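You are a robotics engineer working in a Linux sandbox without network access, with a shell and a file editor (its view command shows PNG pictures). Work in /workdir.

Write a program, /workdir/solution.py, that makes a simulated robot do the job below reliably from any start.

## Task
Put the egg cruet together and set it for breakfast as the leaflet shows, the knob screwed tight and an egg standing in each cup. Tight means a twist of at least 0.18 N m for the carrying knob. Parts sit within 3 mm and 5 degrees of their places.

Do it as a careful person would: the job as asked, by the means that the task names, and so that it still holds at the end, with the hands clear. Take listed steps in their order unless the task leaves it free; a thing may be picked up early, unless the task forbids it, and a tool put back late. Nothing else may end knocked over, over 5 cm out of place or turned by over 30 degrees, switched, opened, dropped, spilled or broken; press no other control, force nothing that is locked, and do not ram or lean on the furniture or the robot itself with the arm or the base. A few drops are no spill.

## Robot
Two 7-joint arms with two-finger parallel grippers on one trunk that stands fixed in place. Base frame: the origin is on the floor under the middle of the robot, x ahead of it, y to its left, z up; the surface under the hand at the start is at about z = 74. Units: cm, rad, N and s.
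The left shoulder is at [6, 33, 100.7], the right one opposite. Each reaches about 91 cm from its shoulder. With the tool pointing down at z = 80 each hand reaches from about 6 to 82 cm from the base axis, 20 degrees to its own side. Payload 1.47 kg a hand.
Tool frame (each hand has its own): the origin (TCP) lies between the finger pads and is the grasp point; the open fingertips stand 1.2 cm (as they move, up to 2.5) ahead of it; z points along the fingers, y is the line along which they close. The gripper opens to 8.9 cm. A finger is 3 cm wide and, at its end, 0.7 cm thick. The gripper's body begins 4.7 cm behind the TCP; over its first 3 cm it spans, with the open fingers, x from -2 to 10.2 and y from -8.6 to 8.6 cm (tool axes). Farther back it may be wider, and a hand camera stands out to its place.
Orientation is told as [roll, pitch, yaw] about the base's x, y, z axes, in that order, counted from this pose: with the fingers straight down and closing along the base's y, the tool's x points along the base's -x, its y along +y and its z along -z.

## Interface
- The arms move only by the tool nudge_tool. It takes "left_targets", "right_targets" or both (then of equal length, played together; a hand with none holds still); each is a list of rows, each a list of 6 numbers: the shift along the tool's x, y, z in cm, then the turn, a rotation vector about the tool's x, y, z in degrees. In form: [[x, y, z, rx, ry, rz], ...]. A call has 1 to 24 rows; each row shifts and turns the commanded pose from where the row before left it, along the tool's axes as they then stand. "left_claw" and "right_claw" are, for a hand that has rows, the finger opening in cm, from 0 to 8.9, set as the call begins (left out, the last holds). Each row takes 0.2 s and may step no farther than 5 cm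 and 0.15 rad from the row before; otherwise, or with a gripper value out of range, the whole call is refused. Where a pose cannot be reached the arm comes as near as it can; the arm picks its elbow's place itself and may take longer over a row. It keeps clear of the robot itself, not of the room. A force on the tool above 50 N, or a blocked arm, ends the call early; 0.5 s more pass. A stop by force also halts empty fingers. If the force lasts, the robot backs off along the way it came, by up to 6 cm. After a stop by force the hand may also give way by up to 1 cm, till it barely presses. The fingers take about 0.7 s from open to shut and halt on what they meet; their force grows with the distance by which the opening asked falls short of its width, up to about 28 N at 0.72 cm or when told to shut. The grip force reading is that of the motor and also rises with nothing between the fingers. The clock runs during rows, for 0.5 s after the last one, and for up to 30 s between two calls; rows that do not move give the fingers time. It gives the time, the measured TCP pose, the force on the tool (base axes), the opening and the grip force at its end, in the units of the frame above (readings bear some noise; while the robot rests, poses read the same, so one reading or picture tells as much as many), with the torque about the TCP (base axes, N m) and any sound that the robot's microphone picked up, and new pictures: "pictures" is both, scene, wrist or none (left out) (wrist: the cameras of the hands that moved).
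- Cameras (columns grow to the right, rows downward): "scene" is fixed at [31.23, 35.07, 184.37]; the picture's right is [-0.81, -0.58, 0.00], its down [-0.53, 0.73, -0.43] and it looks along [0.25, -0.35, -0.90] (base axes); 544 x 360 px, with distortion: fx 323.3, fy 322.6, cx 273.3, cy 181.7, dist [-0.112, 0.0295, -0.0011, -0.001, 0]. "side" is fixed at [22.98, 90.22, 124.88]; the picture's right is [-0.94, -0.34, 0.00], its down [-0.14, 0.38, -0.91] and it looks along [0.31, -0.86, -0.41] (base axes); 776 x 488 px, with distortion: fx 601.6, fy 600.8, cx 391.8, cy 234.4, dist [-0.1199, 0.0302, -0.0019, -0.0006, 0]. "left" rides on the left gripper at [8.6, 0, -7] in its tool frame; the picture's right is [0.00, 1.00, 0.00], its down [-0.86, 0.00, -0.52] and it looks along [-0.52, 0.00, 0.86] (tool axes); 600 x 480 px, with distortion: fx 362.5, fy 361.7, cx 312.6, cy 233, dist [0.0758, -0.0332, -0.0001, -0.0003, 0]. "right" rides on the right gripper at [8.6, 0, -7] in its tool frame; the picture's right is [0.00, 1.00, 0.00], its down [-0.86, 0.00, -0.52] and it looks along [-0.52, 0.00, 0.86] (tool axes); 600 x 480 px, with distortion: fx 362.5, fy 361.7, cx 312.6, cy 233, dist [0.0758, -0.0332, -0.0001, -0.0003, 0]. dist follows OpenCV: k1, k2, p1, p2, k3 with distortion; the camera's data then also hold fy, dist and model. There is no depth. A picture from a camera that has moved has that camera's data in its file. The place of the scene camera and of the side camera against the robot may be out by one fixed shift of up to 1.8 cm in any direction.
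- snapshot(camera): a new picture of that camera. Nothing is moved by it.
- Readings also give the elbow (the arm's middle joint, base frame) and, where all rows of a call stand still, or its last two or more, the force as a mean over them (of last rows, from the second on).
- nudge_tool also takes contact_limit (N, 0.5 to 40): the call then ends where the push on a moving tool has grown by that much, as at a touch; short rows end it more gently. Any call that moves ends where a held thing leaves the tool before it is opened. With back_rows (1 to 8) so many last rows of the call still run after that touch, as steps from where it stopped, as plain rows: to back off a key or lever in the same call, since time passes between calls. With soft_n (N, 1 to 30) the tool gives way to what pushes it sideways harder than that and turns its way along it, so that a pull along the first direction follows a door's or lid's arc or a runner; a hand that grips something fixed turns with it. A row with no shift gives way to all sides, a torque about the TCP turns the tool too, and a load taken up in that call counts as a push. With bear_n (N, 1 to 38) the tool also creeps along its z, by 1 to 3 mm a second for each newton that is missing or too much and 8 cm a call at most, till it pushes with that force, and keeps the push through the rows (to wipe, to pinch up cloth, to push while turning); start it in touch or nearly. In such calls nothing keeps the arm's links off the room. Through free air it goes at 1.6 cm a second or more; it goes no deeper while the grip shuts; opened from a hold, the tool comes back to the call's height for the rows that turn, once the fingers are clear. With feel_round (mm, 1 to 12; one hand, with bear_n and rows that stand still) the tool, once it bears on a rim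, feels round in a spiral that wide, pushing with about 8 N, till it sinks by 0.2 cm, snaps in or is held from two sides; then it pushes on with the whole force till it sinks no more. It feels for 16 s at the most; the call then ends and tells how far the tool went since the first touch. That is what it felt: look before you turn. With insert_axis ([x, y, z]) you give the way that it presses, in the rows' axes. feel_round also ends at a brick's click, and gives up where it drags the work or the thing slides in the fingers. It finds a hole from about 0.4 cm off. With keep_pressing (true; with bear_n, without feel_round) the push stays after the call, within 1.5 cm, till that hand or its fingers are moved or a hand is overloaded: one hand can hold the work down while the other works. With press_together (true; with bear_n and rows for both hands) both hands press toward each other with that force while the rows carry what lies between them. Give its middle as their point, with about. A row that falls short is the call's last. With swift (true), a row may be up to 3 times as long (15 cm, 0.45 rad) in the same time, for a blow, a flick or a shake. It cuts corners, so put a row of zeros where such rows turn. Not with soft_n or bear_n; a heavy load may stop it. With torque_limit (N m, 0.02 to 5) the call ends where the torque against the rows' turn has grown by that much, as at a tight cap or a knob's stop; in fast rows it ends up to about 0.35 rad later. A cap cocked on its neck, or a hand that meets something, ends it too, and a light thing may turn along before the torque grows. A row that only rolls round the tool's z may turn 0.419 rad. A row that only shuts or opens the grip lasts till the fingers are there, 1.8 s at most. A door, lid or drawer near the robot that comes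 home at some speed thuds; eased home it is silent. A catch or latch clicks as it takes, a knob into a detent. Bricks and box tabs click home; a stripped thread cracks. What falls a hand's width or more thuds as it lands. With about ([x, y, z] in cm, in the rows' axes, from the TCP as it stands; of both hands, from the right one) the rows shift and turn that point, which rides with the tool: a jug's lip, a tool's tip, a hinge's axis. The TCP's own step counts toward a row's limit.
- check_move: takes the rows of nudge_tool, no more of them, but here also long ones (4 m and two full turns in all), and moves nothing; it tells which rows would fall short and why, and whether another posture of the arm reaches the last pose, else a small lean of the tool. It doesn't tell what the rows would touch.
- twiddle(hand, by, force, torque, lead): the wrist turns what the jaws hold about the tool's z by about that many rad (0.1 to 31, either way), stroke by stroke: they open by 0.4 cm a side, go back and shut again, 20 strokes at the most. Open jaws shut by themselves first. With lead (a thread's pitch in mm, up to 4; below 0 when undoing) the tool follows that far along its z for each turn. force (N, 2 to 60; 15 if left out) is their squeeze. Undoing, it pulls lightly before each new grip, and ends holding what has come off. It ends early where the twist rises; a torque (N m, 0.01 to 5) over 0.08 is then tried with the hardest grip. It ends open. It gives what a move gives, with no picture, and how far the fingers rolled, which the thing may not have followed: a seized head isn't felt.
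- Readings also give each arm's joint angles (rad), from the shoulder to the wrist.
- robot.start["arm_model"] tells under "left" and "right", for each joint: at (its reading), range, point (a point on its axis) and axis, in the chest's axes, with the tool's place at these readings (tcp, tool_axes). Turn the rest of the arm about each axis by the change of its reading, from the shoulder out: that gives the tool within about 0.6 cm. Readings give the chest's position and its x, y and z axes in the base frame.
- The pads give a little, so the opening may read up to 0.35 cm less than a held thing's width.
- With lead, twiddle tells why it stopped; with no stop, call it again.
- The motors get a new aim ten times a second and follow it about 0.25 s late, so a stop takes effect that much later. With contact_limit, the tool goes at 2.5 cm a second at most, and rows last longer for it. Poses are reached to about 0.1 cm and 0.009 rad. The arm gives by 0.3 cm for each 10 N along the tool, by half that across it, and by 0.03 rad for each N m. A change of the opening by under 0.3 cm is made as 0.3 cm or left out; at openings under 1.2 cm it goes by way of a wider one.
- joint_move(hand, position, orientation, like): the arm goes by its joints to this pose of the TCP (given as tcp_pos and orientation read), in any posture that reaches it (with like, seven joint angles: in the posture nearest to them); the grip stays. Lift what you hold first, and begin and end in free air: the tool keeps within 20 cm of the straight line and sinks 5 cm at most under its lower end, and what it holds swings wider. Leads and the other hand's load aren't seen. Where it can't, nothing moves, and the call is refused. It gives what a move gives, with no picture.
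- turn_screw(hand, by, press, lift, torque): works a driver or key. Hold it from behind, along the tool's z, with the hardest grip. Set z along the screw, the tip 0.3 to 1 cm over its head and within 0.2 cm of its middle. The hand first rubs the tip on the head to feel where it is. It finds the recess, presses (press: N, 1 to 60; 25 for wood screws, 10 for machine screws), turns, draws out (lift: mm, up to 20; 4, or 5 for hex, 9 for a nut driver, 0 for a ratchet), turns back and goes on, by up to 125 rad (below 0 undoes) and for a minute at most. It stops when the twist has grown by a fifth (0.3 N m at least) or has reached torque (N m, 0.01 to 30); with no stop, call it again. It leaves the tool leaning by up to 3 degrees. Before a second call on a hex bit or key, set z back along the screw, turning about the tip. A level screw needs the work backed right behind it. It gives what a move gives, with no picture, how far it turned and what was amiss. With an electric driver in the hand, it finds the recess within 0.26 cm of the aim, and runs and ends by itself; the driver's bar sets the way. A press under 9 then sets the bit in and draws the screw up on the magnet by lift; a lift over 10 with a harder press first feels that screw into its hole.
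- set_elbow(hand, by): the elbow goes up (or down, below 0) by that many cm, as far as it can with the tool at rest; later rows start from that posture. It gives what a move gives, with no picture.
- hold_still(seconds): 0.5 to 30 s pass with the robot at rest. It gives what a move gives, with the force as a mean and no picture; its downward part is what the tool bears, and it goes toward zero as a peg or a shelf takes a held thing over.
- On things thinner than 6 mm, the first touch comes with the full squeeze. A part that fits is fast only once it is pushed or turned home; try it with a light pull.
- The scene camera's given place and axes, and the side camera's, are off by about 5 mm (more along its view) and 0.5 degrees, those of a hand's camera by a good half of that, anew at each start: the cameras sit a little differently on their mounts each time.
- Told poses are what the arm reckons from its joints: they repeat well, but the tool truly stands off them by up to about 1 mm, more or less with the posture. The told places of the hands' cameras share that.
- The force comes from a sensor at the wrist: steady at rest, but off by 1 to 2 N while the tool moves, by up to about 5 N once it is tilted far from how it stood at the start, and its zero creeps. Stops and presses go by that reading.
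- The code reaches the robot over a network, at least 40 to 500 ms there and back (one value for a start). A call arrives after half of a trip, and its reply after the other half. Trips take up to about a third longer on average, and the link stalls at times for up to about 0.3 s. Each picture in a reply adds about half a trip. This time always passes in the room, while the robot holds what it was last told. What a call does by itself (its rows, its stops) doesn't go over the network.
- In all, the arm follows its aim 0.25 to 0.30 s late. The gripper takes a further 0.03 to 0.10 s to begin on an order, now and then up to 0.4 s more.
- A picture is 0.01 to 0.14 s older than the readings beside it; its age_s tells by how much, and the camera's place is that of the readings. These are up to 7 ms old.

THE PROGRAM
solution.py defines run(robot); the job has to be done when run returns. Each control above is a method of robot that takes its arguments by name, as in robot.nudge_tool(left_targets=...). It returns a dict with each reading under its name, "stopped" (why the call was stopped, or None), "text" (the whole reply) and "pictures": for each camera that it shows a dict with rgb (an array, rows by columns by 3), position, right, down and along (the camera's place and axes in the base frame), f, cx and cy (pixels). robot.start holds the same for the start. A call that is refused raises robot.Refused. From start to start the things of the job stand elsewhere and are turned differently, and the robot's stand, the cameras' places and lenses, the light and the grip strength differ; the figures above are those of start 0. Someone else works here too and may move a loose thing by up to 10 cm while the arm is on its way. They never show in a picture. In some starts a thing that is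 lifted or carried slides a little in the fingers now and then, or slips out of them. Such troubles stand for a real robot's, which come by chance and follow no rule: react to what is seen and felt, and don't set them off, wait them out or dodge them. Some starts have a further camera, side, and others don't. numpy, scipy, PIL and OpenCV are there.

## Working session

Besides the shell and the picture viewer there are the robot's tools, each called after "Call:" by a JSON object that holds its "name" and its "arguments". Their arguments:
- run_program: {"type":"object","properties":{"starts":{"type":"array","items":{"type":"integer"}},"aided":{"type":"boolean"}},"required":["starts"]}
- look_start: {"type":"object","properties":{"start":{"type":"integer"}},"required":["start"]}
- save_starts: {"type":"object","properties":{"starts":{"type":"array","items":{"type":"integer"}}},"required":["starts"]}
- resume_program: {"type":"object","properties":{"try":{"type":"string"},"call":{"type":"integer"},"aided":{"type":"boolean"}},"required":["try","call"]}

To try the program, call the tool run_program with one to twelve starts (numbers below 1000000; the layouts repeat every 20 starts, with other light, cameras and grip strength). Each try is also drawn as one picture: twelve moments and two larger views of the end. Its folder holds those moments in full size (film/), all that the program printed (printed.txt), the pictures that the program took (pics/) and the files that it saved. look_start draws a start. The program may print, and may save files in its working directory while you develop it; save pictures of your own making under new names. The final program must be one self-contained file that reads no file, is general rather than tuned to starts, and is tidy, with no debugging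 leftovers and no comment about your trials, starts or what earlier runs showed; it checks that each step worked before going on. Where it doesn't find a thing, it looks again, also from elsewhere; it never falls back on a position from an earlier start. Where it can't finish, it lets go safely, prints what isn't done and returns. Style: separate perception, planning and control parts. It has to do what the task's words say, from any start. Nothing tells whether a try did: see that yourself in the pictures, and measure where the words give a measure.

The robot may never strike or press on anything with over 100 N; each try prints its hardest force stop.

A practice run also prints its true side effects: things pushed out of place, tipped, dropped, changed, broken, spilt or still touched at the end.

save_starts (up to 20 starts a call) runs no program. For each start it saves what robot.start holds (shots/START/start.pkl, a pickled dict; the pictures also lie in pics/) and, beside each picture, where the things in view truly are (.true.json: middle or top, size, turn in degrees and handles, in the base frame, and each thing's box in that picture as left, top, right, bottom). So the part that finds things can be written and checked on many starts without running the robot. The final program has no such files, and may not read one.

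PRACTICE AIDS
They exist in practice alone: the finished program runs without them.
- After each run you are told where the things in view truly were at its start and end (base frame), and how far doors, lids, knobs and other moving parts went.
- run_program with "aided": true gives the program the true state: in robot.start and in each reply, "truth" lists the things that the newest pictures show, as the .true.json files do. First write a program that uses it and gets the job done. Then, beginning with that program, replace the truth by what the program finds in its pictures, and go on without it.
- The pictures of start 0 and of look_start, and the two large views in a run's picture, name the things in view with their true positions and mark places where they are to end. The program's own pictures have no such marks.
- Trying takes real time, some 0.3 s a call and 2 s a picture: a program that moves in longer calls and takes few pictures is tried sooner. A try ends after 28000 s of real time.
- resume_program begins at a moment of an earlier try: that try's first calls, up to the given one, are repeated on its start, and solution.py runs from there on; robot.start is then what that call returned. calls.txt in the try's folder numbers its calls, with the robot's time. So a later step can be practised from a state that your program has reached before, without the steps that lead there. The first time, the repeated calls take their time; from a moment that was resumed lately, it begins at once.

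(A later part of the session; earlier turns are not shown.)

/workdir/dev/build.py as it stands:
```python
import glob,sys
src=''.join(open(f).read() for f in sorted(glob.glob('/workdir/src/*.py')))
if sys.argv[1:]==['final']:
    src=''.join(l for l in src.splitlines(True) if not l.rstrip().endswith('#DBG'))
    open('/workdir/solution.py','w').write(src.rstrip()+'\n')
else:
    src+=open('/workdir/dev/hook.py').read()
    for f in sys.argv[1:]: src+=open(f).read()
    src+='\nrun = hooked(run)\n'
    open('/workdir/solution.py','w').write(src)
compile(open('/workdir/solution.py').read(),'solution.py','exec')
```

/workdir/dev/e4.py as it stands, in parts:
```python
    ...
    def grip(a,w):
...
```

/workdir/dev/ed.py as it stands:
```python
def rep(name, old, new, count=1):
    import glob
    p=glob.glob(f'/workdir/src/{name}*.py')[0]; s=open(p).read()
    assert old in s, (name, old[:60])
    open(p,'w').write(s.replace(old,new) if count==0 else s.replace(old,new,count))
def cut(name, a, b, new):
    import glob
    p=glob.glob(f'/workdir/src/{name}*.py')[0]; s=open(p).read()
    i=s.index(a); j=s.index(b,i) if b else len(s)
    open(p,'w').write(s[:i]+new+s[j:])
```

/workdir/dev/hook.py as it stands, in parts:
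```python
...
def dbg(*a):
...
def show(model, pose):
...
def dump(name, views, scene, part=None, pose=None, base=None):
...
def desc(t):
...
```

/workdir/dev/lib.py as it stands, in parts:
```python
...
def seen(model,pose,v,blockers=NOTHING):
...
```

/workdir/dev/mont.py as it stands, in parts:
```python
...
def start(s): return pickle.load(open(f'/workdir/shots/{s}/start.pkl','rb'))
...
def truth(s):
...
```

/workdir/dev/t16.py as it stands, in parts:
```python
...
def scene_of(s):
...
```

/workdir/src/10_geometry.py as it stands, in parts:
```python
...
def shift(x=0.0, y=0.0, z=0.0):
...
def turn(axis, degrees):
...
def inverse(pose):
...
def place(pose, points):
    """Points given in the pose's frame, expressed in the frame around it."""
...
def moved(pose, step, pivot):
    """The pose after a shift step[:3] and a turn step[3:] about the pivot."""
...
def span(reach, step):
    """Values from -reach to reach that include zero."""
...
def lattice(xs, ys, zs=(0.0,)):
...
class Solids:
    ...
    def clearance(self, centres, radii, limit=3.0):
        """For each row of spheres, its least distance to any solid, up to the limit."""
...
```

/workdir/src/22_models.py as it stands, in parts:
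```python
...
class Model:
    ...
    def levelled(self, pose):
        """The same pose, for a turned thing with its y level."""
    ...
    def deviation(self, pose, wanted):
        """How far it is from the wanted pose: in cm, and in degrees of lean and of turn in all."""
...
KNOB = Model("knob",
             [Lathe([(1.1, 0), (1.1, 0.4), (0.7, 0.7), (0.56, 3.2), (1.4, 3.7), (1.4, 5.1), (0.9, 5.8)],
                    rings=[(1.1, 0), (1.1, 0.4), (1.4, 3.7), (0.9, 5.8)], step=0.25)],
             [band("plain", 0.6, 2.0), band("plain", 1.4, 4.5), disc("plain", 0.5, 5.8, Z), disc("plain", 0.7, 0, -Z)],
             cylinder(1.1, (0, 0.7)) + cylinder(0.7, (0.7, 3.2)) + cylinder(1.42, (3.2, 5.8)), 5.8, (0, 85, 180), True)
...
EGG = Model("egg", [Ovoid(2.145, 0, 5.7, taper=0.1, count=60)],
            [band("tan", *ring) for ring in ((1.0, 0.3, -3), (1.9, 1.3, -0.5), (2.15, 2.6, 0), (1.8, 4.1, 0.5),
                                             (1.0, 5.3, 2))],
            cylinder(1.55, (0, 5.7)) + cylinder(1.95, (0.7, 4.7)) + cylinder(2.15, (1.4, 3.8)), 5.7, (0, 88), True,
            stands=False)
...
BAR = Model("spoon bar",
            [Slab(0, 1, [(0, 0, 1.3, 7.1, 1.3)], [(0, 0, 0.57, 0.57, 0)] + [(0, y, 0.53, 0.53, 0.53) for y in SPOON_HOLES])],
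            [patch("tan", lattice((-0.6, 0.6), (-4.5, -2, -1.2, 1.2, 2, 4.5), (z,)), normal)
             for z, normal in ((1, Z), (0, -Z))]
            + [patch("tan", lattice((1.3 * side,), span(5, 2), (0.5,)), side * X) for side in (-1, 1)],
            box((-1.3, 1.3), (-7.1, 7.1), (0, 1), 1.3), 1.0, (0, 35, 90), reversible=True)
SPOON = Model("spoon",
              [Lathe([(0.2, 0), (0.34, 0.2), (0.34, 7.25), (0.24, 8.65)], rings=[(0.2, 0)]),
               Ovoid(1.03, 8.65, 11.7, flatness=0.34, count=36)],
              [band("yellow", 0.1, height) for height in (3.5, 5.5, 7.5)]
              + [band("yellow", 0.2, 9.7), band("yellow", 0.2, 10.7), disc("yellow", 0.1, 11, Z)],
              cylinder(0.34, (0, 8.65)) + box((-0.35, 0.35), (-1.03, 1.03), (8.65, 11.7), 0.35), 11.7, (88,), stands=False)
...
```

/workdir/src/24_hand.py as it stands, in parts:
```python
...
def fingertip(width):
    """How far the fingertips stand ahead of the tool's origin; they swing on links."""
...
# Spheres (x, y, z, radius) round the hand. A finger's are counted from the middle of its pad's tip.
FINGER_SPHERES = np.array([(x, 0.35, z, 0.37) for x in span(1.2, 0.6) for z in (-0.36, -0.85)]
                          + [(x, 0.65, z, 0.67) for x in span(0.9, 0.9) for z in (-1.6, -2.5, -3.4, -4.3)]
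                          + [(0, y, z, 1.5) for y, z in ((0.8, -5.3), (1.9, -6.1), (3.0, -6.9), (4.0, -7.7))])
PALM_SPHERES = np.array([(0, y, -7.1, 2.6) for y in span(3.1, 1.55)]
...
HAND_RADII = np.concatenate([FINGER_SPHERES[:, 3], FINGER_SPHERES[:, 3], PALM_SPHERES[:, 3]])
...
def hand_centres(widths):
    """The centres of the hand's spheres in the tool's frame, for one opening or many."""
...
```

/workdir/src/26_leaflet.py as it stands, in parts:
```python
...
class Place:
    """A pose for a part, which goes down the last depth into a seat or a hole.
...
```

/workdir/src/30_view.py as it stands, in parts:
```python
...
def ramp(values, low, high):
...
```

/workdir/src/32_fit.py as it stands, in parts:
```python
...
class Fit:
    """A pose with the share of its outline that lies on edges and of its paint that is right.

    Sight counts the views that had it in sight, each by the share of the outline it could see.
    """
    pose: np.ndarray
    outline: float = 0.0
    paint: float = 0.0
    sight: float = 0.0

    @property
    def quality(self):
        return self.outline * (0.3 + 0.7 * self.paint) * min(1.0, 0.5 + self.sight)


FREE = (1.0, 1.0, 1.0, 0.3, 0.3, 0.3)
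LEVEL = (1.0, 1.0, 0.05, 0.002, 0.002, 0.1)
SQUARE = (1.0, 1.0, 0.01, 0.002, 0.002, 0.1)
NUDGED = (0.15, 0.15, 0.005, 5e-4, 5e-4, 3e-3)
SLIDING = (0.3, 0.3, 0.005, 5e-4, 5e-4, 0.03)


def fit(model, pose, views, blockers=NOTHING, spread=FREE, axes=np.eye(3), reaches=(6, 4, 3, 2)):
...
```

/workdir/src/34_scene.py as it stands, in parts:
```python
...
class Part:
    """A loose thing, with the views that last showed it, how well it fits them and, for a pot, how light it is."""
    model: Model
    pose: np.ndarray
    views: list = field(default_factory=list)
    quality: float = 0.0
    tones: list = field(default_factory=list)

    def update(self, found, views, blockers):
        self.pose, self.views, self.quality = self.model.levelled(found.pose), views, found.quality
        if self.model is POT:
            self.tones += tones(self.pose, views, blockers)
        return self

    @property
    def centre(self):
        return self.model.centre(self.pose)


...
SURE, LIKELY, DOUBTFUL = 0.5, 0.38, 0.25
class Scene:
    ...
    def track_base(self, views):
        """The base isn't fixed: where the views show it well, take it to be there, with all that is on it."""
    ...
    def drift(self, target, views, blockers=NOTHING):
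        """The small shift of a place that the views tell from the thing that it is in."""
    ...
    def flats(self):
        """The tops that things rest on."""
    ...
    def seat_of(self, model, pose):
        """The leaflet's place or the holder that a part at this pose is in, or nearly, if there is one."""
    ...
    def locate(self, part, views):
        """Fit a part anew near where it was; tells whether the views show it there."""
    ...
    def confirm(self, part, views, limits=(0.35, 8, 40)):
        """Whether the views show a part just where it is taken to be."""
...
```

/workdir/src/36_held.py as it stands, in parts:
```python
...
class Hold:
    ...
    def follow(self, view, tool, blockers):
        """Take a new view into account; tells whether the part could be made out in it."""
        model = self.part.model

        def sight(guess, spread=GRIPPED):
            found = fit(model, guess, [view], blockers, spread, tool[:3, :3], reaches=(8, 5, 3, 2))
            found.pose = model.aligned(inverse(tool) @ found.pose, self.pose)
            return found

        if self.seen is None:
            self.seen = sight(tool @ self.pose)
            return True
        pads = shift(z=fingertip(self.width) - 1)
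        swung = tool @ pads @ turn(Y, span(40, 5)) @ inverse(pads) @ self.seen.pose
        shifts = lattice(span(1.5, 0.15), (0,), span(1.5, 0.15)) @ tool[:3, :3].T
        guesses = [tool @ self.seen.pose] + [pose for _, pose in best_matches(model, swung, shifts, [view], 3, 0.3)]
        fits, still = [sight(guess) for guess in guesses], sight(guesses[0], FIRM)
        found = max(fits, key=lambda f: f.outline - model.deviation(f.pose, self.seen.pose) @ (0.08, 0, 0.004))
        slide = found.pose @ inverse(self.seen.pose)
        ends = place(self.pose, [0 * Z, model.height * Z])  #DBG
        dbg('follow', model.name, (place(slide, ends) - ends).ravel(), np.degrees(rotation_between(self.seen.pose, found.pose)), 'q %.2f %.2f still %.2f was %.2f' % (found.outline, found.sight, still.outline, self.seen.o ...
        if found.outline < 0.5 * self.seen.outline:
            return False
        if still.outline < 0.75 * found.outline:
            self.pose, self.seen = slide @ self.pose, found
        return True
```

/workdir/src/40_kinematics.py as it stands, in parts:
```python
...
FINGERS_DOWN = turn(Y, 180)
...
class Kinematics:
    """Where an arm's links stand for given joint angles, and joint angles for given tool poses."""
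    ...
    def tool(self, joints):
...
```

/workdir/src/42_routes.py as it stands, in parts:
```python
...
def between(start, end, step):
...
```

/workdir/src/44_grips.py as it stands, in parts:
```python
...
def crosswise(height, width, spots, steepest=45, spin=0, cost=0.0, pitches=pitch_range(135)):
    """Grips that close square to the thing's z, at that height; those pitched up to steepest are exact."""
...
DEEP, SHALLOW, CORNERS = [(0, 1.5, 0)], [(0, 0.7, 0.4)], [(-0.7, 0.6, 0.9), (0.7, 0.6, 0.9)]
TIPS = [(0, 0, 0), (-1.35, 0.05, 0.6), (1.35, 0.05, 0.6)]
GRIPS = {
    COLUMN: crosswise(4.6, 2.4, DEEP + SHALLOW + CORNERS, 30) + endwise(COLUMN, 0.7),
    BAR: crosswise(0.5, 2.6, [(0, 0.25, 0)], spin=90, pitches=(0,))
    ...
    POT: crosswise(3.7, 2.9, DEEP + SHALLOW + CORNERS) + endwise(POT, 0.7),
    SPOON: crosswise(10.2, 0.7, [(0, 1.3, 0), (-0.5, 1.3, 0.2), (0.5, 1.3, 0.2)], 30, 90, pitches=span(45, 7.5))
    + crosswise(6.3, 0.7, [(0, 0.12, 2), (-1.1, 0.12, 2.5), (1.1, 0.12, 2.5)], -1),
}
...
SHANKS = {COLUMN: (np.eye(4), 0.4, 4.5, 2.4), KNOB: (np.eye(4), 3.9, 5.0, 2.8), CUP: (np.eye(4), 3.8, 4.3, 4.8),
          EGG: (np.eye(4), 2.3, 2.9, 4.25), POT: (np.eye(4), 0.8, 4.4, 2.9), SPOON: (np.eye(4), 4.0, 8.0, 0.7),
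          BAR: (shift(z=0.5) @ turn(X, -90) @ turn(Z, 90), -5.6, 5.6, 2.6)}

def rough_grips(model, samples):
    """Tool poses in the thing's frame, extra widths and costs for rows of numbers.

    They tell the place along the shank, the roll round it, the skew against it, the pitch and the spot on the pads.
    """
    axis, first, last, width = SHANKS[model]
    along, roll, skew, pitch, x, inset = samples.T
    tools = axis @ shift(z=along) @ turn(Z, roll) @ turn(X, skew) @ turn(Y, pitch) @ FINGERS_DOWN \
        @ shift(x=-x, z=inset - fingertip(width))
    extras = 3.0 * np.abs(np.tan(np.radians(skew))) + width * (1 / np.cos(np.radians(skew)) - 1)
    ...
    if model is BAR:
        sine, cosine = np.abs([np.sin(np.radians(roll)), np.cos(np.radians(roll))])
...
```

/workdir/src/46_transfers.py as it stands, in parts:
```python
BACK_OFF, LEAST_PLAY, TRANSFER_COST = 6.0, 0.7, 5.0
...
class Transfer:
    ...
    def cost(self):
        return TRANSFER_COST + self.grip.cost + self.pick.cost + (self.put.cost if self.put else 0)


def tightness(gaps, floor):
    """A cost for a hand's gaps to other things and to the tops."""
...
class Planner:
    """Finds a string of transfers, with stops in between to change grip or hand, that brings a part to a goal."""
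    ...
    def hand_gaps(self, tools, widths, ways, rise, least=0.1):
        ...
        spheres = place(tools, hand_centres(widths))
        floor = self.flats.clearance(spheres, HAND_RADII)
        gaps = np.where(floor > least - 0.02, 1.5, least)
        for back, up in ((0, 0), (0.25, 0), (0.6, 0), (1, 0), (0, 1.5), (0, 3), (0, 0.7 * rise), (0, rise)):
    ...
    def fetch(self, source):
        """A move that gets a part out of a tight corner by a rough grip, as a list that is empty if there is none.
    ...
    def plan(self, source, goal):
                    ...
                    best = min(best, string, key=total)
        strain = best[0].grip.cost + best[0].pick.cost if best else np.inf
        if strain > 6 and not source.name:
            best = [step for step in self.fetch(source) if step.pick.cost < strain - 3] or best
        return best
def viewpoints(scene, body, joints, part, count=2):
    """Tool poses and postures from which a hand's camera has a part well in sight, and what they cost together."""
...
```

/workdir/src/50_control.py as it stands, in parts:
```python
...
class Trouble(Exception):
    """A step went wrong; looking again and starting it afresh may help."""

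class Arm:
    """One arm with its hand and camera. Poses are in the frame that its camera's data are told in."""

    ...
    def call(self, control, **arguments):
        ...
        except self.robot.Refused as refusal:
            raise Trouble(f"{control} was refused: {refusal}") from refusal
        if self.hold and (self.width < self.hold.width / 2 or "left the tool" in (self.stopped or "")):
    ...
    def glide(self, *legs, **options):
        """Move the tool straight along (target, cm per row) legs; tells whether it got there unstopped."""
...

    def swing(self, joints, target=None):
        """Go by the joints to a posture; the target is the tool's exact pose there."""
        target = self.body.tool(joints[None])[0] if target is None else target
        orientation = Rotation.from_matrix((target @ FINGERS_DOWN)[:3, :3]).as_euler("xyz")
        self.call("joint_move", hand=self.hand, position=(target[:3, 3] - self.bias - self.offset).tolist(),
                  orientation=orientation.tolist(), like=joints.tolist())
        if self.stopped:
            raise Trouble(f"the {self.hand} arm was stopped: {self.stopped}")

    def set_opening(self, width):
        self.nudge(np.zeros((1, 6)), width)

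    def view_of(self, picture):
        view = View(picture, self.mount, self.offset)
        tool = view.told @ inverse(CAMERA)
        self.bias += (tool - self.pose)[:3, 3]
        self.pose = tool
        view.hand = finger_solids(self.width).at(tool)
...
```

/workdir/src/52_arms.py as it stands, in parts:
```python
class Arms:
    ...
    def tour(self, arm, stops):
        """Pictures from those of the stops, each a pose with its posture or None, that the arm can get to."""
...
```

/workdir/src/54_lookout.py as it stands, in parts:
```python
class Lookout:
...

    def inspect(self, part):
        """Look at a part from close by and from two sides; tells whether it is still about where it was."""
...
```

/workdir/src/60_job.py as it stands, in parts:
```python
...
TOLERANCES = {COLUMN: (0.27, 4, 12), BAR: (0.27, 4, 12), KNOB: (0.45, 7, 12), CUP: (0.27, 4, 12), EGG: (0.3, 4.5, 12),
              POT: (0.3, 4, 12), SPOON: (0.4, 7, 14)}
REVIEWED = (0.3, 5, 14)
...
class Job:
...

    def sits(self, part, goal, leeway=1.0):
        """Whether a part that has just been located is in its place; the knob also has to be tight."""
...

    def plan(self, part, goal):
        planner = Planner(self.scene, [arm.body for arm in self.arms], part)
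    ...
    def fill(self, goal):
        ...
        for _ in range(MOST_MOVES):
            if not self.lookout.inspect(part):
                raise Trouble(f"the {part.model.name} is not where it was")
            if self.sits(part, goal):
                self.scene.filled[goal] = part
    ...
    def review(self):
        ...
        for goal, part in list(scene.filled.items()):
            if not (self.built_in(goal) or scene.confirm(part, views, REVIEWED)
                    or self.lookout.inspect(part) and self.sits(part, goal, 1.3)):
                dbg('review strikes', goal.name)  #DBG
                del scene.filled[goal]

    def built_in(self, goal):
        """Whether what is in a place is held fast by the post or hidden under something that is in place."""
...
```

```bash
cd /workdir; cp -r src bak/src_c6a; cat > /tmp/e1.py <<'EOF'
exec(open('/workdir/dev/ed.py').read())
# 1. blind holds
rep('36', '''            self.seen = sight(tool @ self.pose)
            return True
''', '''            self.seen = sight(tool @ self.pose)
        if self.seen.outline < DOUBTFUL or self.seen.sight < 0.2 or first:
            return True
''')
rep('36', '''        if self.seen is None:
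''', '''        first = self.seen is None
        if first:
''')
rep('36', '''"""Take a new view into account; tells whether the part could be made out in it."""''',
 '''"""Take a new view into account; tells whether the part shows in it as well as it did."""''')
# 2. fingertip corners, held width
rep('24', '''FINGER_SPHERES = np.array([(x, 0.35, z, 0.37) for x in span(1.2, 0.6) for z in (-0.36, -0.85)]
''', '''FINGER_SPHERES = np.array([(x, 0.35, z, 0.37) for x in span(1.2, 0.6) for z in (-0.36, -0.85)]
                          + [(x, y, -0.1, 0.1) for x in (-1.4, 1.4) for y in (0.1, 0.6)]
''')
rep('46', '''        floor = self.flats.clearance(spheres, HAND_RADII)
''', '''        closed = place(tools, hand_centres(widths - LEAST_PLAY))
        floor = np.minimum(self.flats.clearance(spheres, HAND_RADII), self.flats.clearance(closed, HAND_RADII))
''')
# 3. bite on the bar
cut('44', 'def rough_grips', None, '''def bite(tools):
    """How far the pads reach over the bar's long sides, at the worse of the two."""
    edges = place(inverse(tools), lattice((-1.3, 1.3), span(5.6, 0.4), (0, BAR.height)))
    depths = np.minimum(1.5 - np.abs(edges[..., 0]), fingertip(2.6) - edges[..., 2])
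    return depths.reshape(len(tools), 2, -1).max(2).min(1)


def rough_grips(model, samples):
    """Tool poses in the thing's frame, extra widths and costs for rows of numbers.

    They tell the place along the shank, the roll round it, the skew against it, the pitch and the spot on the pads.
    """
    axis, first, last, width = SHANKS[model]
    along, roll, skew, pitch, x, inset = samples.T
    tools = axis @ shift(z=along) @ turn(Z, roll) @ turn(X, skew) @ turn(Y, pitch) @ FINGERS_DOWN \\
        @ shift(x=-x, z=inset - fingertip(width))
    extras = 3.0 * np.abs(np.tan(np.radians(skew))) + width * (1 / np.cos(np.radians(skew)) - 1)
    off_middle = (2 * along - first - last) / (last - first)
    costs = (skew / 15) ** 2 + 0.5 * x ** 2 + ramp(-inset, -0.7, -0.1) + off_middle ** 2
    if model is BAR:
        sine, cosine = np.abs([np.sin(np.radians(roll)), np.cos(np.radians(roll))])
        extras += 2.6 * cosine + sine - 2.6
        costs += 4 * sine ** 2 + 50 * (sine > 0.7) + 20 * ramp(-bite(tools), -0.6, 0)
    return tools, extras, costs


''')
# 4. convex costs
rep('46', '''        return TRANSFER_COST + self.grip.cost + self.pick.cost + (self.put.cost if self.put else 0)
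''', '''        """A strained reach counts extra, so that two easy moves are preferred to a hard one."""
        reaches = [reach.cost for reach in (self.pick, self.put) if reach]
        return TRANSFER_COST + self.grip.cost + sum(cost + 2 * max(cost - 4, 0) for cost in reaches)
''')
# 6. refused swings
rep('50', '''class Arm:
''', '''class Refusal(Trouble):
    """The robot didn't take a call, and nothing has moved."""


class Arm:
''')
rep('50', 'raise Trouble(f"{control} was refused', 'raise Refusal(f"{control} was refused')
cut('50', '    def swing(self', '    def set_opening', '''    def swing(self, joints, target=None):
        """Go by the joints to a posture, or else by nudges along the same way; the target is the exact end pose."""
        target = self.body.tool(joints[None])[0] if target is None else target
        orientation = Rotation.from_matrix((target @ FINGERS_DOWN)[:3, :3]).as_euler("xyz")
        try:
            self.call("joint_move", hand=self.hand, position=(target[:3, 3] - self.bias - self.offset).tolist(),
                      orientation=orientation.tolist(), like=joints.tolist())
        except Refusal:
            poses = list(self.body.tool(between(self.joints, joints, 0.08))[:-1]) + [target]
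            self.glide(*[(pose, 3.0) for pose in poses])
            dbg('nudged instead', (self.pose - target)[:3, 3], self.joints - joints)  #DBG
        if self.stopped:
            raise Trouble(f"the {self.hand} arm was stopped: {self.stopped}")
        if np.linalg.norm((self.pose - target)[:3, 3]) > 2:
            raise Trouble(f"the {self.hand} arm didn't get where it should")

''')
# memory: parts don't keep views
rep('34', '''    """A loose thing, with the views that last showed it, how well it fits them and, for a pot, how light it is."""''',
 '''    """A loose thing, with how well it fitted the views that last showed it and, for a pot, how light it is."""''')
rep('34', '''    views: list = field(default_factory=list)
''', '')
rep('34', 'self.pose, self.views, self.quality = self.model.levelled(found.pose), views, found.quality', 'self.pose, self.quality = self.model.levelled(found.pose), found.quality')
cut('54', '    def inspect(self', None, '''    def inspect(self, part, sides=2):
        """Look at a part from close by and from several sides; gives the views if it is still about where it was."""
        options = {arm: viewpoints(self.scene, arm.body, arm.joints, part, sides) for arm in self.arms}
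        for arm in sorted(self.arms, key=lambda arm: options[arm][1] - 2.5 * (arm is self.arms.busy)):
            views = self.arms.tour(arm, options[arm][0])
            if len(views) > 1:
                dump('inspect', views, self.scene, part)  #DBG
                return views if self.scene.locate(part, views) else []
        return []


''')
cut('60', '    def sits(self', '    def plan(self', '''    def measure(self, part, goal, views):
        """How far a part that the views have just located is off its place, as a share of what will do."""
        self.scene.track_base(views)
        wanted = self.scene.drift(goal, views) @ goal.pose
        dbg('deviation', goal.name, part.model.deviation(part.pose, wanted), part.centre - part.model.centre(wanted))  #DBG
        return (part.model.deviation(part.pose, wanted) / TOLERANCES[part.model]).max()

    def sits(self, part, goal, leeway=1.0):
        """Look at a part and tell whether it is in its place, the knob also tight; in doubt, look from more sides."""
        for sides in (2, 4):
            views = self.lookout.inspect(part, sides)
            if not views:
                raise Trouble(f"the {part.model.name} is not where it was")
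            loose = part.model is KNOB and not self.handler.knob_tight
            if loose or self.scene.seat_of(part.model, part.pose) is not goal:
                return False
            if self.measure(part, goal, views) < leeway:
                return True
        return False

''')
rep('60', '''            if not self.lookout.inspect(part):
                raise Trouble(f"the {part.model.name} is not where it was")
            if self.sits(part, goal):''', '''            if self.sits(part, goal):''')
rep('60', '''            if not (self.built_in(goal) or scene.confirm(part, views, REVIEWED)
                    or self.lookout.inspect(part) and self.sits(part, goal, 1.3)):
                dbg('review strikes', goal.name)  #DBG
                del scene.filled[goal]
''', '''            if not self.built_in(goal) and not scene.confirm(part, views, REVIEWED):
                del scene.filled[goal]
                if self.sits(part, goal, 1.3):
                    scene.filled[goal] = part
                dbg('review', goal.name, goal in scene.filled)  #DBG
''')
EOF
python /tmp/e1.py; sed -i 's/        dbg(.end.)/        import resource; dbg("end", "maxrss MB", resource.getrusage(resource.RUSAGE_SELF).ru_maxrss \/\/ 1024)/' dev/hook.py; tail -4 dev/hook.py; grep -n "\.views" src/*.py; cd dev; python build.py; /usr/bin/time -v python t27.py 2>&1 | grep -v "^\s" ; 
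```

```text
        except Exception:
            import traceback; dbg(traceback.format_exc()); print('CRASH', traceback.format_exc()[-300:])
        import resource; dbg("end", "maxrss MB", resource.getrusage(resource.RUSAGE_SELF).ru_maxrss // 1024)
    return run
bash: line 430: /usr/bin/time: No such file or directory
```

```bash
cd /workdir/dev; cat >> t27.py <<'EOF'
        if name=='spoon bar': print('   bite',bite(t.grip.tool[None]))
import resource; print('maxrss',resource.getrusage(resource.RUSAGE_SELF).ru_maxrss//1024)
EOF
python t27.py 2>&1 | cut -c1-300
```

```text
23 [78.5  43.74 74.53] t0 h87 cost 4.8 tcp [78.28 46.32 77.03] z [ 0.15  0.36 -0.92] y [ 0.96 -0.29  0.04] way [-0.5 -0.8  5.9] extra 1.17 elbow 1.05 gaps [1.42 0.13] pad [-0.23 -3.48  0.71] 2s
   bite [0.604]
23 [78.5  43.74 74.53] t0 h87 cost 4.8 tcp [78.38 46.1  77.  ] z [ 0.16  0.42 -0.89] y [ 0.95 -0.3   0.03] way [-0.5 -0.9  5.9] extra 1.20 elbow 1.06 gaps [1.21 0.11] pad [-0.35 -3.4   0.75] 2s
   bite [0.644]
30 [72.36 48.48 75.08] t37 h3 cost 7.7 tcp [72.05 48.27 77.1 ] z [-0.09  0.22 -0.97] y [-0.91  0.38  0.17] way [ 0.7 -1.1  5.9] extra 1.84 elbow 1.05 gaps [1.5 0.1] pad [-0.18  0.36 -0.13] 2s
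   bite [0.594]
30 [72.36 48.48 75.08] t37 h3 cost 8.2 tcp [72.2  44.85 77.01] z [-0.11  0.16 -0.98] y [-0.91  0.38  0.16] way [ 0.7 -0.8  5.9] extra 1.84 elbow 1.02 gaps [1.5  0.11] pad [-0.15 -3.22 -0.25] 2s
   bite [0.586]
36 [ 81.1  -29.17  75.32] t89 h-2 cost 3.4 tcp [ 81.26 -30.01  77.71] z [ 0.28  0.36 -0.89] y [ 0.11 -0.93 -0.35] way [-0.7 -2.1  5.6] extra 0.42 elbow 1.04 gaps [0.98 0.21] pad [-0.17  0.09  3.64] 2s
36 [ 81.1  -29.17  75.32] t89 h-2 cost 3.1 tcp [ 81.68 -29.92  77.8 ] z [ 0.3   0.33 -0.89] y [ 0.13 -0.94 -0.31] way [-0.8 -1.9  5.6] extra 0.50 elbow 1.07 gaps [0.92 0.34] pad [-0.24  0.11  4.13] 2s
37 [ 81.92 -18.51  76.01] t61 h2 cost 4.6 tcp [ 81.6  -18.37  78.36] z [ 0.3  -0.06 -0.95] y [ 0.07  1.   -0.04] way [-1.1  0.3  5.9] extra 0.22 elbow 0.91 gaps [0.71 1.58] pad [ 0.2  -0.02  3.16] 2s
37 [ 81.92 -18.51  76.01] t61 h2 cost 4.8 tcp [ 81.69 -18.32  78.51] z [ 0.3  -0.07 -0.95] y [ 0.05  1.   -0.06] way [-1.2  0.4  5.9] extra 0.13 elbow 0.90 gaps [0.78 1.69] pad [0.13 0.01 3.32] 2s
maxrss 215
```

```bash
cd /workdir/dev; (python t16.py 20 21 22 23 24 25 26 27 28 29 > /tmp/p1.txt 2>&1 &) ; sleep 100; python t16.py 30 31 32 33 34 35 36 37 38 39 > /tmp/p2.txt 2>&1; cat /tmp/p1.txt /tmp/p2.txt | cut -c1-700
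```

```text
Still running in the background as job /tmp/bash_jobs.1000/12b4b1022830 (pid 24911).
```

```bash
cat /tmp/p1.txt /tmp/p2.txt | cut -c1-600
```

```text
== 20 [64.  2.] n 19 61s 
== 21 [63.  3.] n 18 26s knob L:0.9+4.8+3.1(t20>75)@t0 L:0.0+0.0+0.0(t0>0)
== 22 [58. -2.] n 19 38s 
== 23 [63.  2.] n 20 102s spoon bar L:4.8(t23>0)@t999 fetch
== 24 [63.  2.] n 19 39s knob L:0.5+0.2+0.5(t16>20)@t85 R:0.9+1.0+0.3(t55>30)@t0 L:0.0+0.0+0.0(t0>0) | salt pot R:1.4(t23>0)@t999 fetch
== 25 [58. -2.] n 19 28s knob L:2.5+2.0+0.3(t30>5)@t85 L:0.9+0.9+0.7(t40>45)@t0 L:0.0+0.0+0.0(t0>0)
== 26 [63.  7.] n 20 97s spoon 2 R:0.2+4.9+6.7(t16>15)
== 27 [59.  7.] n 19 71s 
== 28 [58. -2.] n 20 119s 
== 29 [58. -2.] n 19 82s egg 3 R:0.1(t6>0)@t999 fetch
== 30 [58. 12.] n 19 40s spoon bar L:7.6(t11>0)@t999 fetch
== 31 [59.  7.] n 20 46s pepper pot R:0.9+5.0+0.5(t21>15)@t90 R:0.9+1.1+1.0(t45>45)
== 32 [63.  2.] n 20 120s 
== 33 [59. -2.] n 20 48s knob L:0.0+0.0+0.0(t1>5)@t85 L:1.0+0.2+1.2(t25>60)@t0 R:0.0+0.0+0.0(t0>0)
== 34 [58.  3.] n 21 174s 
== 35 [58. -3.] n 21 163s knob L:0.9+2.1+0.8(t24>35)@t85 L:0.9+0.9+0.7(t40>45)@t0 L:0.0+0.0+0.0(t0>0)
== 36 [63.  2.] n 21 81s spoon bar L:0.0+5.2+1.1(t0>0) | salt pot R:3.0(t29>0)@t999 fetch
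== 37 [63.  7.] n 20 56s salt pot R:4.6(t21>0)@t999 fetch | pepper pot R:0.4+5.8+0.0(t23>0)@t90 R:0.9+1.1+1.0(t45>45) | spoon 2 R:0.2+1.4+6.5(t16>15)
== 38 [58. -2.] n 18 15s 
== 39 [63.  2.] n 18 27s salt pot R:1.1(t24>0)@t999 fetch
```

```bash
cd /workdir/dev; cat > t28.py <<'EOF'
exec(open('/workdir/dev/t16.py').read().split("if __name__")[0])
s=29
sc=scene_of(s); st=start(s%20); bodies=[Kinematics(st,h) for h in ('left','right')]; bodies[0].other,bodies[1].other=bodies[::-1]
for goal in sc.places:
    if goal.model is EGG: break
    p=[p for p in sc.parts if p.model is goal.model and p not in sc.filled.values()][0]; p.pose=goal.pose; sc.filled[goal]=p
Planner.fetch=lambda s,x:[]
for p in sc.parts:
    if p.model is EGG:
        seat=sc.seat_of(EGG,p.pose); pl=Planner(sc,bodies,p)
        print(show(EGG,p.pose),bool(seat))
        for goal in [g for g in sc.places if g.model is EGG]:
            t0=time.time(); print('   ',goal.name,[desc(t) for t in pl.plan(Place(EGG,p.pose,seat.depth if seat else 0),goal)],'%.0fs'%(time.time()-t0))
EOF
python t28.py
```

```text
[ 55.28 -24.88  77.29] t90 h-145 False
    egg 1 ['R:0.0+2.2+0.8(t47>45)@t0', 'R:0.0+0.0+0.8(t0>0)'] 7s
    egg 2 ['R:0.0+2.2+0.8(t47>45)@t0', 'R:0.0+0.0+0.8(t0>0)'] 1s
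    egg 3 ['R:0.0+2.2+0.8(t47>45)@t0', 'R:0.0+0.0+0.8(t0>0)'] 1s
    egg 4 ['R:0.0+2.2+0.8(t47>45)@t0', 'R:0.0+0.0+0.8(t0>0)'] 1s
[ 64.1  -30.58  77.95] t1 h85 False
    egg 1 ['R:0.0+0.0+0.8(t1>0)'] 1s
    egg 2 ['R:0.0+0.0+0.8(t1>0)'] 1s
    egg 3 ['R:0.0+0.0+0.8(t1>0)'] 1s
    egg 4 ['R:0.0+0.0+0.8(t1>0)'] 1s
[ 44.92 -35.87  76.9 ] t2 h80 False
    egg 1 ['R:0.0+0.2+0.8(t2>0)'] 2s
    egg 2 ['R:0.0+0.2+0.8(t2>0)'] 2s
    egg 3 ['R:0.0+0.2+0.8(t2>0)'] 2s
    egg 4 ['R:0.0+0.2+0.8(t2>0)'] 2s
[ 43.97 -21.57  76.83] t1 h88 False
    egg 1 ['R:0.0+0.1+0.8(t1>0)'] 3s
    egg 2 ['R:0.0+0.1+0.8(t1>0)'] 3s
    egg 3 ['R:0.0+0.1+0.8(t1>0)'] 3s
    egg 4 ['R:0.0+0.1+0.8(t1>0)'] 3s
```

```bash
cd /workdir/dev; cat > t29.py <<'EOF'
exec(open('/workdir/dev/t16.py').read().split("if __name__")[0])
for t in truth(9):
    if 'egg' in t['name'] and 'cup' not in t['name'] or 'tray' in t['name']: print(t['name'],np.round(t['centre'],1),t.get('tilt'))
sc=scene_of(29); print([t[:3,3] for t in sc.trays]); print([h.pose[:3,3] for h in sc.holders[:4]])
EOF
python t29.py; ls /workdir/shots/9/pics
```

```text
boiled egg [ 44.1 -21.6  76.8] 0
boiled egg [ 45.  -35.9  76.8] 0
boiled egg [ 55.4 -24.9  77.1] 90
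boiled egg [ 64.2 -30.6  77.7] 0
egg spoon [ 68.9 -20.5  80.7] 0
egg spoon [ 68.9 -25.   80.7] 0
egg spoon [ 68.9 -29.5  80.7] 0
egg spoon [ 68.9 -34.   80.7] 0
[array([61.877, 26.   , 73.879]), array([ 60.35 , -31.136,  73.945])]
[array([ 60.061, -21.938,  75.059]), array([ 60.052, -30.138,  75.047]), array([ 51.861, -21.929,  75.067]), array([ 51.852, -30.129,  75.054])]
000_left.json
000_left.png
000_left.true.json
000_right.json
000_right.png
000_right.true.json
000_scene.json
000_scene.png
000_scene.true.json
000_side.json
000_side.png
000_side.true.json
```

```bash
cd /workdir; cat > /tmp/e2.py <<'EOF'
exec(open('/workdir/dev/ed.py').read())
cut('46', '''    @property
    def cost(self):''', 'def tightness', '''    @property
    def strain(self):
        return self.grip.cost + self.pick.cost

    @property
    def cost(self):
        """Hard reaches count extra, so that two easy moves go before a hard one; a fetch has more moves to follow."""
        reaches = np.array([self.strain, self.put.cost if self.put else 2 * TRANSFER_COST])
        return TRANSFER_COST + (reaches + 2 * np.maximum(reaches - 4, 0)).sum()


''')
rep('46', '''        strain = best[0].grip.cost + best[0].pick.cost if best else np.inf
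        if strain > 6 and not source.name:
            best = [step for step in self.fetch(source) if step.pick.cost < strain - 3] or best''',
'''        strain = best[0].strain if best else np.inf
        if strain > 6 and not source.name:
            best = [step for step in self.fetch(source) if step.strain < strain - 3] or best''')
rep('44', '''    SPOON: crosswise(10.2, 0.7, [(0, 1.3, 0), (-0.5, 1.3, 0.2), (0.5, 1.3, 0.2)], 30, 90, pitches=span(45, 7.5))
''', '''    SPOON: crosswise(10.2, 0.7, BOWL, 30, 90, pitches=np.arange(-45, 20, 7.5))
    + crosswise(10.2, 0.7, BOWL, 30, 90, cost=1.5, pitches=(22.5, 30, 45))
''')
rep('44', '''TIPS = [(0, 0, 0), (-1.35, 0.05, 0.6), (1.35, 0.05, 0.6)]
''', '''TIPS = [(0, 0, 0), (-1.35, 0.05, 0.6), (1.35, 0.05, 0.6)]
BOWL = [(0, 1.3, 0), (-0.5, 1.3, 0.2), (0.5, 1.3, 0.2)]
''')
EOF
python /tmp/e2.py; cd dev; python build.py; python chk.py; python t16.py 29 | cut -c1-400 & python t16.py 26 | cut -c1-400; wait
```

```text
unused _D
unused sys
unused _NAMES
unused _PICS
== 29 [58. -2.] n 20 118s 
== 26 [63.  7.] n 20 134s spoon 2 R:0.2+4.9+6.7(t16>15)
```

Call:
{"name": "run_program", "arguments": {"starts": [10,16,17,11,7], "aided": true}}

```text
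start 10: the program ran to its end; ended at 1302 s after 698 calls; force stops 0; side effects: none; picture: runs/019_start10/film.png
truly, at the start (base frame, cm): wooden column middle [40.7, 31.4, 76.4], turned -19.0 degrees; spoon bar middle [72.4, 48.6, 75.2], turned -88.0 degrees; egg cup middle [53.1, 57.5, 76.0], turned 172.0 degrees; boiled egg middle [41.4, -22.5, 76.2], turned 60.0 degrees; egg cup middle [54.1, 39.2, 77.1], turned -167.0 degrees; boiled egg middle [44.5, 1.9, 76.8], turned 179.0 degrees; egg cup middle [61.2, 45.2, 77.1], turned -168.0 degrees; boiled egg middle [60.3, -5.9, 77.7], turned 35.0 degrees; egg cup middle [62.0, 33.5, 77.1], turned 91.0 degrees; boiled egg middle [60.7, -18.1, 77.7], turned 178.0 degrees; egg spoon middle [65.2, -5.2, 80.7], turned -85.0 degrees; egg spoon middle [65.6, -9.6, 80.7], turned -85.0 degrees; egg spoon middle [66.0, -14.1, 80.7], turned -85.0 degrees; egg spoon middle [66.4, -18.6, 80.7], turned -85.0 degrees; salt pot middle [63.7, -24.3, 77.7], turned -37.0 degrees; pepper pot middle [64.3, -33.2, 75.4], turned -177.0 degrees
truly, at the end (base frame, cm): wooden column middle [58.3, 12.5, 78.1], turned -18.0 degrees; spoon bar middle [72.8, 49.0, 75.9], turned -107.0 degrees; egg cup middle [53.1, 57.5, 76.0], turned 172.0 degrees; boiled egg middle [41.4, -22.5, 76.2], turned 60.0 degrees; egg cup middle [53.8, 39.1, 77.1], turned -166.0 degrees; boiled egg middle [44.5, 1.9, 76.8], turned 179.0 degrees; egg cup middle [60.8, 45.2, 77.1], turned -168.0 degrees; boiled egg middle [60.3, -5.9, 77.7], turned 35.0 degrees; egg cup middle [61.8, 33.5, 77.1], turned 92.0 degrees; boiled egg middle [60.7, -18.1, 77.7], turned 178.0 degrees; egg spoon middle [65.2, -5.2, 80.7], turned -85.0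 degrees; egg spoon middle [65.6, -9.6, 80.7], turned -85.0 degrees; egg spoon middle [66.0, -14.1, 80.7], turned -85.0 degrees; egg spoon middle [66.4, -18.6, 80.7], turned -85.0 degrees; salt pot middle [63.7, -24.3, 77.7], turned -37.0 degrees; pepper pot middle [64.3, -33.2, 75.4], turned -177.0 degrees
setback: the fingers didn't close on the spoon bar as they should
setback: there is no way to bring the spoon bar to its place
setback: there is no way to bring the spoon bar to its place
setback: there is no way to bring the spoon bar to its place
setback: there is no way to bring the spoon bar to its place
setback: there is no way to bring the spoon bar to its place
setback: there is no way to bring the spoon bar to its place
setback: there is no way to bring the spoon bar to its place
setback: there is no way to bring the spoon bar to its place
not done: spoon bar, knob, cup 1, cup 2, cup 3, cup 4, egg 1, egg 2, egg 3, egg 4, salt pot, pepper pot, spoon 1, spoon 2, spoon 3, spoon 4

start 16: the program ran to its end; ended at 2768 s after 1309 calls; force stops 0; side effects: none; picture: runs/019_start16/film.png
truly, at the start (base frame, cm): wooden column middle [43.0, 21.0, 76.4], turned -161.0 degrees; spoon bar middle [76.9, 34.6, 75.4], turned -88.0 degrees; egg cup middle [59.4, 41.5, 77.1], turned 141.0 degrees; boiled egg middle [50.1, -8.2, 76.8], turned 29.0 degrees; egg cup middle [70.2, 21.7, 77.1], turned -76.0 degrees; boiled egg middle [47.9, -27.5, 76.2], turned 67.0 degrees; egg cup middle [61.7, 21.5, 77.1], turned -168.0 degrees; boiled egg middle [73.9, -9.7, 76.1], turned 168.0 degrees; egg cup middle [60.3, 30.9, 77.1], turned -132.0 degrees; boiled egg middle [59.6, -13.7, 77.7], turned -29.0 degrees; egg spoon middle [73.9,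 -15.5, 80.7], turned -90.0 degrees; egg spoon middle [73.9, -20.0, 80.7], turned -90.0 degrees; egg spoon middle [73.9, -24.5, 80.7], turned -90.0 degrees; egg spoon middle [73.9, -29.0, 80.7], turned -90.0 degrees; salt pot middle [53.0, -44.5, 75.5], turned -2.0 degrees; pepper pot middle [81.2, -29.0, 75.5], turned 88.0 degrees
truly, at the end (base frame, cm): wooden column middle [63.4, 2.6, 78.1], turned -143.0 degrees; spoon bar middle [63.4, 2.5, 81.1], turned -90.0 degrees; egg cup middle [58.6, 6.1, 77.1], turned 117.0 degrees; boiled egg middle [68.0, 6.1, 79.7], turned -59.0 degrees; egg cup middle [68.1, -1.0, 77.1], turned -69.0 degrees; boiled egg middle [58.6, -1.0, 79.7], turned -85.0 degrees; egg cup middle [68.0, 6.1, 77.1], turned 33.0 degrees; boiled egg middle [58.7, 6.1, 79.7], turned -61.0 degrees; egg cup middle [58.6, -1.0, 77.1], turned 42.0 degrees; boiled egg middle [68.1, -1.0, 79.7], turned -49.0 degrees; egg spoon middle [63.4, 8.2, 80.7], turned -92.0 degrees; egg spoon middle [63.6, -3.3, 80.7], turned -90.0 degrees; egg spoon middle [63.3, 5.8, 80.7], turned -91.0 degrees; egg spoon middle [63.4, -0.8, 80.7], turned -93.0 degrees; salt pot middle [63.5, 11.6, 77.7], turned -88.0 degrees; pepper pot middle [63.4, -6.5, 77.7], turned -148.0 degrees
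setback: the egg is no longer where it was
setback: the egg doesn't go into its place
setback: the fingers didn't close on the egg as they should
setback: the fingers didn't close on the egg as they should
setback: the egg slipped out of the fingers
the cruet is put together and set

start 17: the program ran to its end; ended at 3028 s after 1292 calls; force stops 0; side effects: none; picture: runs/019_start17/film.png
truly, at the start (base frame, cm): wooden column middle [47.8, 42.1, 76.4], turned -28.0 degrees; spoon bar middle [78.7, 45.6, 75.4], turned 72.0 degrees; egg cup middle [63.2, 49.5, 77.1], turned 102.0 degrees; boiled egg middle [54.8, -3.5, 76.2], turned 21.0 degrees; egg cup middle [58.8, 33.6, 77.1], turned 61.0 degrees; boiled egg middle [46.9, -16.3, 76.8], turned 0.0 degrees; egg cup middle [71.8, 46.1, 77.1], turned -101.0 degrees; boiled egg middle [60.7, -8.9, 77.7], turned -131.0 degrees; egg cup middle [76.2, 32.7, 77.1], turned 8.0 degrees; boiled egg middle [69.3, -24.3, 77.7], turned -113.0 degrees; egg spoon middle [73.9, -10.5, 80.7], turned -90.0 degrees; egg spoon middle [73.9, -15.0, 80.7], turned -90.0 degrees; egg spoon middle [73.9, -19.5, 80.7], turned -90.0 degrees; egg spoon middle [73.9, -24.0, 80.7], turned -90.0 degrees; salt pot middle [81.6, -13.0, 76.5], turned -90.0 degrees; pepper pot middle [81.7, -18.4, 76.5], turned -94.0 degrees
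truly, at the end (base frame, cm): wooden column middle [62.9, 7.7, 78.1], turned -38.0 degrees; spoon bar middle [62.9, 7.7, 81.1], turned -89.0 degrees; egg cup middle [58.3, 4.0, 77.1], turned -130.0 degrees; boiled egg middle [58.3, 11.2, 79.7], turned -106.0 degrees; egg cup middle [67.6, 11.4, 77.1], turned 58.0 degrees; boiled egg middle [67.6, 11.4, 79.7], turned 31.0 degrees; egg cup middle [67.8, 4.2, 77.1], turned -116.0 degrees; boiled egg middle [67.8, 4.2, 79.7], turned -100.0 degrees; egg cup middle [58.3, 11.2, 77.1], turned 2.0 degrees; boiled egg middle [58.3, 4.0, 79.7], turned -115.0 degrees; egg spoon middle [62.8, 13.6, 80.7], turned -89.0 degrees; egg spoon middle [62.9, 1.9, 80.7], turned -89.0 degrees; egg spoon middle [62.9, 10.8, 80.7], turned -89.0 degrees; egg spoon middle [63.0, 4.6, 80.7], turned -89.0 degrees; salt pot middle [62.8, 16.7, 77.7], turned 159.0 degrees; pepper pot middle [63.2, -1.3, 77.7], turned -40.0 degrees
setback: the spoon is no longer where it was
setback: the spoon is no longer where it was
setback: the spoon is no longer where it was
setback: the spoon can't be made out in the hand
setback: the fingers met something on the way to the spoon
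setback: the fingers didn't close on the spoon as they should
the cruet is put together and set

start 11: the program ran to its end; ended at 2051 s after 984 calls; force stops 0; side effects: none; picture: runs/019_start11/film.png
truly, at the start (base frame, cm): wooden column middle [32.0, 32.5, 76.4], turned -71.0 degrees; spoon bar middle [71.6, 50.5, 75.3], turned 69.0 degrees; egg cup middle [57.0, 40.6, 77.1], turned 64.0 degrees; boiled egg middle [44.4, -24.2, 76.3], turned -73.0 degrees; egg cup middle [52.6, 32.6, 77.1], turned -174.0 degrees; boiled egg middle [44.8, -13.7, 76.8], turned 39.0 degrees; egg cup middle [62.2, 54.1, 76.1], turned 11.0 degrees; boiled egg middle [61.5, -7.7, 77.7], turned 11.0 degrees; egg cup middle [64.8, 35.1, 77.1], turned 151.0 degrees; boiled egg middle [65.7, -29.3, 77.7], turned 2.0 degrees; egg spoon middle [68.9, -10.5, 80.7], turned -90.0 degrees; egg spoon middle [68.9, -15.0, 80.7], turned -90.0 degrees; egg spoon middle [68.9, -19.5, 80.7], turned -90.0 degrees; egg spoon middle [68.9, -24.0, 80.7], turned -90.0 degrees; salt pot middle [76.1, -13.1, 76.7], turned -111.0 degrees; pepper pot middle [75.9, -8.3, 76.6], turned -175.0 degrees
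truly, at the end (base frame, cm): wooden column middle [58.0, 7.9, 78.1], turned -67.0 degrees; spoon bar middle [58.0, 7.9, 81.1], turned -90.0 degrees; egg cup middle [62.7, 11.5, 77.1], turned 50.0 degrees; boiled egg middle [53.3, 11.5, 79.7], turned 134.0 degrees; egg cup middle [53.3, 4.3, 77.1], turned 26.0 degrees; boiled egg middle [62.7, 4.2, 79.7], turned 14.0 degrees; egg cup middle [53.3, 11.4, 77.1], turned -77.0 degrees; boiled egg middle [62.7, 11.4, 79.7], turned 82.0 degrees; egg cup middle [62.7, 4.2, 77.1], turned 145.0 degrees; boiled egg middle [53.3, 4.3, 79.7], turned -7.0 degrees; egg spoon middle [58.1, 13.6, 80.7], turned -90.0 degrees; egg spoon middle [58.1, 4.8, 80.7], turned -90.0 degrees; egg spoon middle [58.1, 11.2, 80.7], turned 90.0 degrees; egg spoon middle [58.1, 2.0, 80.7], turned -90.0 degrees; salt pot middle [58.0, 16.8, 77.7], turned 129.0 degrees; pepper pot middle [58.1, -1.2, 77.7], turned -70.0 degrees
setback: there is no clear way
setback: the column doesn't go into its place
setback: the cup is not where it was
the cruet is put together and set

start 7: the program ran to its end; ended at 1701 s after 715 calls; force stops 0; side effects: none; picture: runs/019_start7/film.png
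truly, at the start (base frame, cm): wooden column middle [36.1, 45.0, 76.4], turned -118.0 degrees; spoon bar middle [71.6, 45.4, 75.4], turned -85.0 degrees; egg cup middle [63.1, 46.2, 77.1], turned -172.0 degrees; boiled egg middle [48.4, -18.3, 77.7], turned -128.0 degrees; egg cup middle [58.7, 36.3, 77.1], turned 28.0 degrees; boiled egg middle [42.9, -9.8, 76.8], turned 150.0 degrees; egg cup middle [61.3, 28.8, 77.1], turned 13.0 degrees; boiled egg middle [56.7, -9.9, 77.7], turned -59.0 degrees; egg cup middle [72.3, 32.5, 77.1], turned 3.0 degrees; boiled egg middle [77.6, -31.2, 76.2], turned -49.0 degrees; egg spoon middle [68.9, -10.5, 80.7], turned -90.0 degrees; egg spoon middle [68.9, -15.0, 80.7], turned -90.0 degrees; egg spoon middle [68.9, -19.5, 80.7], turned -90.0 degrees; egg spoon middle [68.9, -24.0, 80.7], turned -90.0 degrees; salt pot middle [56.8, -20.9, 77.7], turned -165.0 degrees; pepper pot middle [72.8, -9.9, 77.7], turned 70.0 degrees
truly, at the end (base frame, cm): wooden column middle [58.4, 7.5, 78.1], turned -134.0 degrees; spoon bar middle [58.4, 7.5, 81.1], turned 90.0 degrees; egg cup middle [63.2, 11.1, 77.1], turned 174.0 degrees; boiled egg middle [53.7, 3.9, 79.7], turned -138.0 degrees; egg cup middle [63.2, 4.0, 77.1], turned 42.0 degrees; boiled egg middle [63.2, 4.0, 79.7], turned -162.0 degrees; egg cup middle [53.7, 3.9, 77.1], turned -143.0 degrees; boiled egg middle [63.2, 11.1, 79.7], turned -20.0 degrees; egg cup middle [53.8, 11.1, 77.1], turned -4.0 degrees; boiled egg middle [53.8, 11.1, 79.7], turned -127.0 degrees; egg spoon middle [58.5, 13.2, 80.7], turned -90.0 degrees; egg spoon middle [58.5, 4.3, 80.7], turned -90.0 degrees; egg spoon middle [58.4, 10.9, 80.7], turned 90.0 degrees; egg spoon middle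 [58.5, 1.6, 80.7], turned -90.0 degrees; salt pot middle [58.3, 16.6, 77.7], turned 161.0 degrees; pepper pot middle [58.4, -1.5, 77.7], turned -26.0 degrees
the cruet is put together and set
```

```bash
cd /workdir; grep -h maxrss runs/019_*/log.txt; W=230 dev/lg 019_start10 120 290 | grep -v "confirm\|found " | head -60
```

```text
[698 1302 71] end maxrss MB 388
[984 2051 140] end maxrss MB 405
[1309 2768 370] end maxrss MB 405
[1292 3028 185] end maxrss MB 366
[715 1701 150] end maxrss MB 406
122 lowered [0. -0.01 0.06] [-0.4 0.4 0.1] 2.36
133 locate column [58.45 12.58 78.16] t0 h174 q 0.75 1.00 1.8 ERR [0.15 0.08 0.06] tt 0
133 drift base [-0. -0. 0.] q 0.96 1.86
133 deviation column [0.09 0.05 0.05] [-0.08 0.04 -0.]
139 locate spoon bar [72.54 48.73 75.08] t36 h2 q 0.82 1.00 2.0 ERR [0.14 0.13 -0.12] tt 35
139 plan spoon bar ['L:7.9(t14>0)@t999 fetch']
144 ready [-0.06 -0. -0.] q 0.83 1.00 1.0 opening 6.70
146 width 1.00
148 TROUBLE the fingers didn't close on the spoon bar as they should
149 LOOK AGAIN
172 tour a pose is out of reach
213 locate spoon bar [73.06 48.99 75.59] t40 h-15 q 0.37 0.56 1.8 ERR [0.26 -0.01 -0.31] tt 103
217 locate cup [53.87 39.11 77.] t0 h-64 q 0.73 0.89 2.0 ERR [0.07 0.01 -0.1] tt 0
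222 locate cup [61.83 33.65 77.] t0 h-85 q 0.74 0.96 2.0 ERR [0.03 0.15 -0.1] tt 0
222 gone [('spoon bar', '[72.48 48.73 75.08] t36 h2')]
230 locate spoon bar [72.99 49.04 75.85] t78 h162 q 0.80 1.00 1.9 ERR [0.19 0.04 -0.05] tt 103
230 plan spoon bar []
230 TROUBLE there is no way to bring the spoon bar to its place
231 LOOK AGAIN
254 tour a pose is out of reach
288 gone []
```

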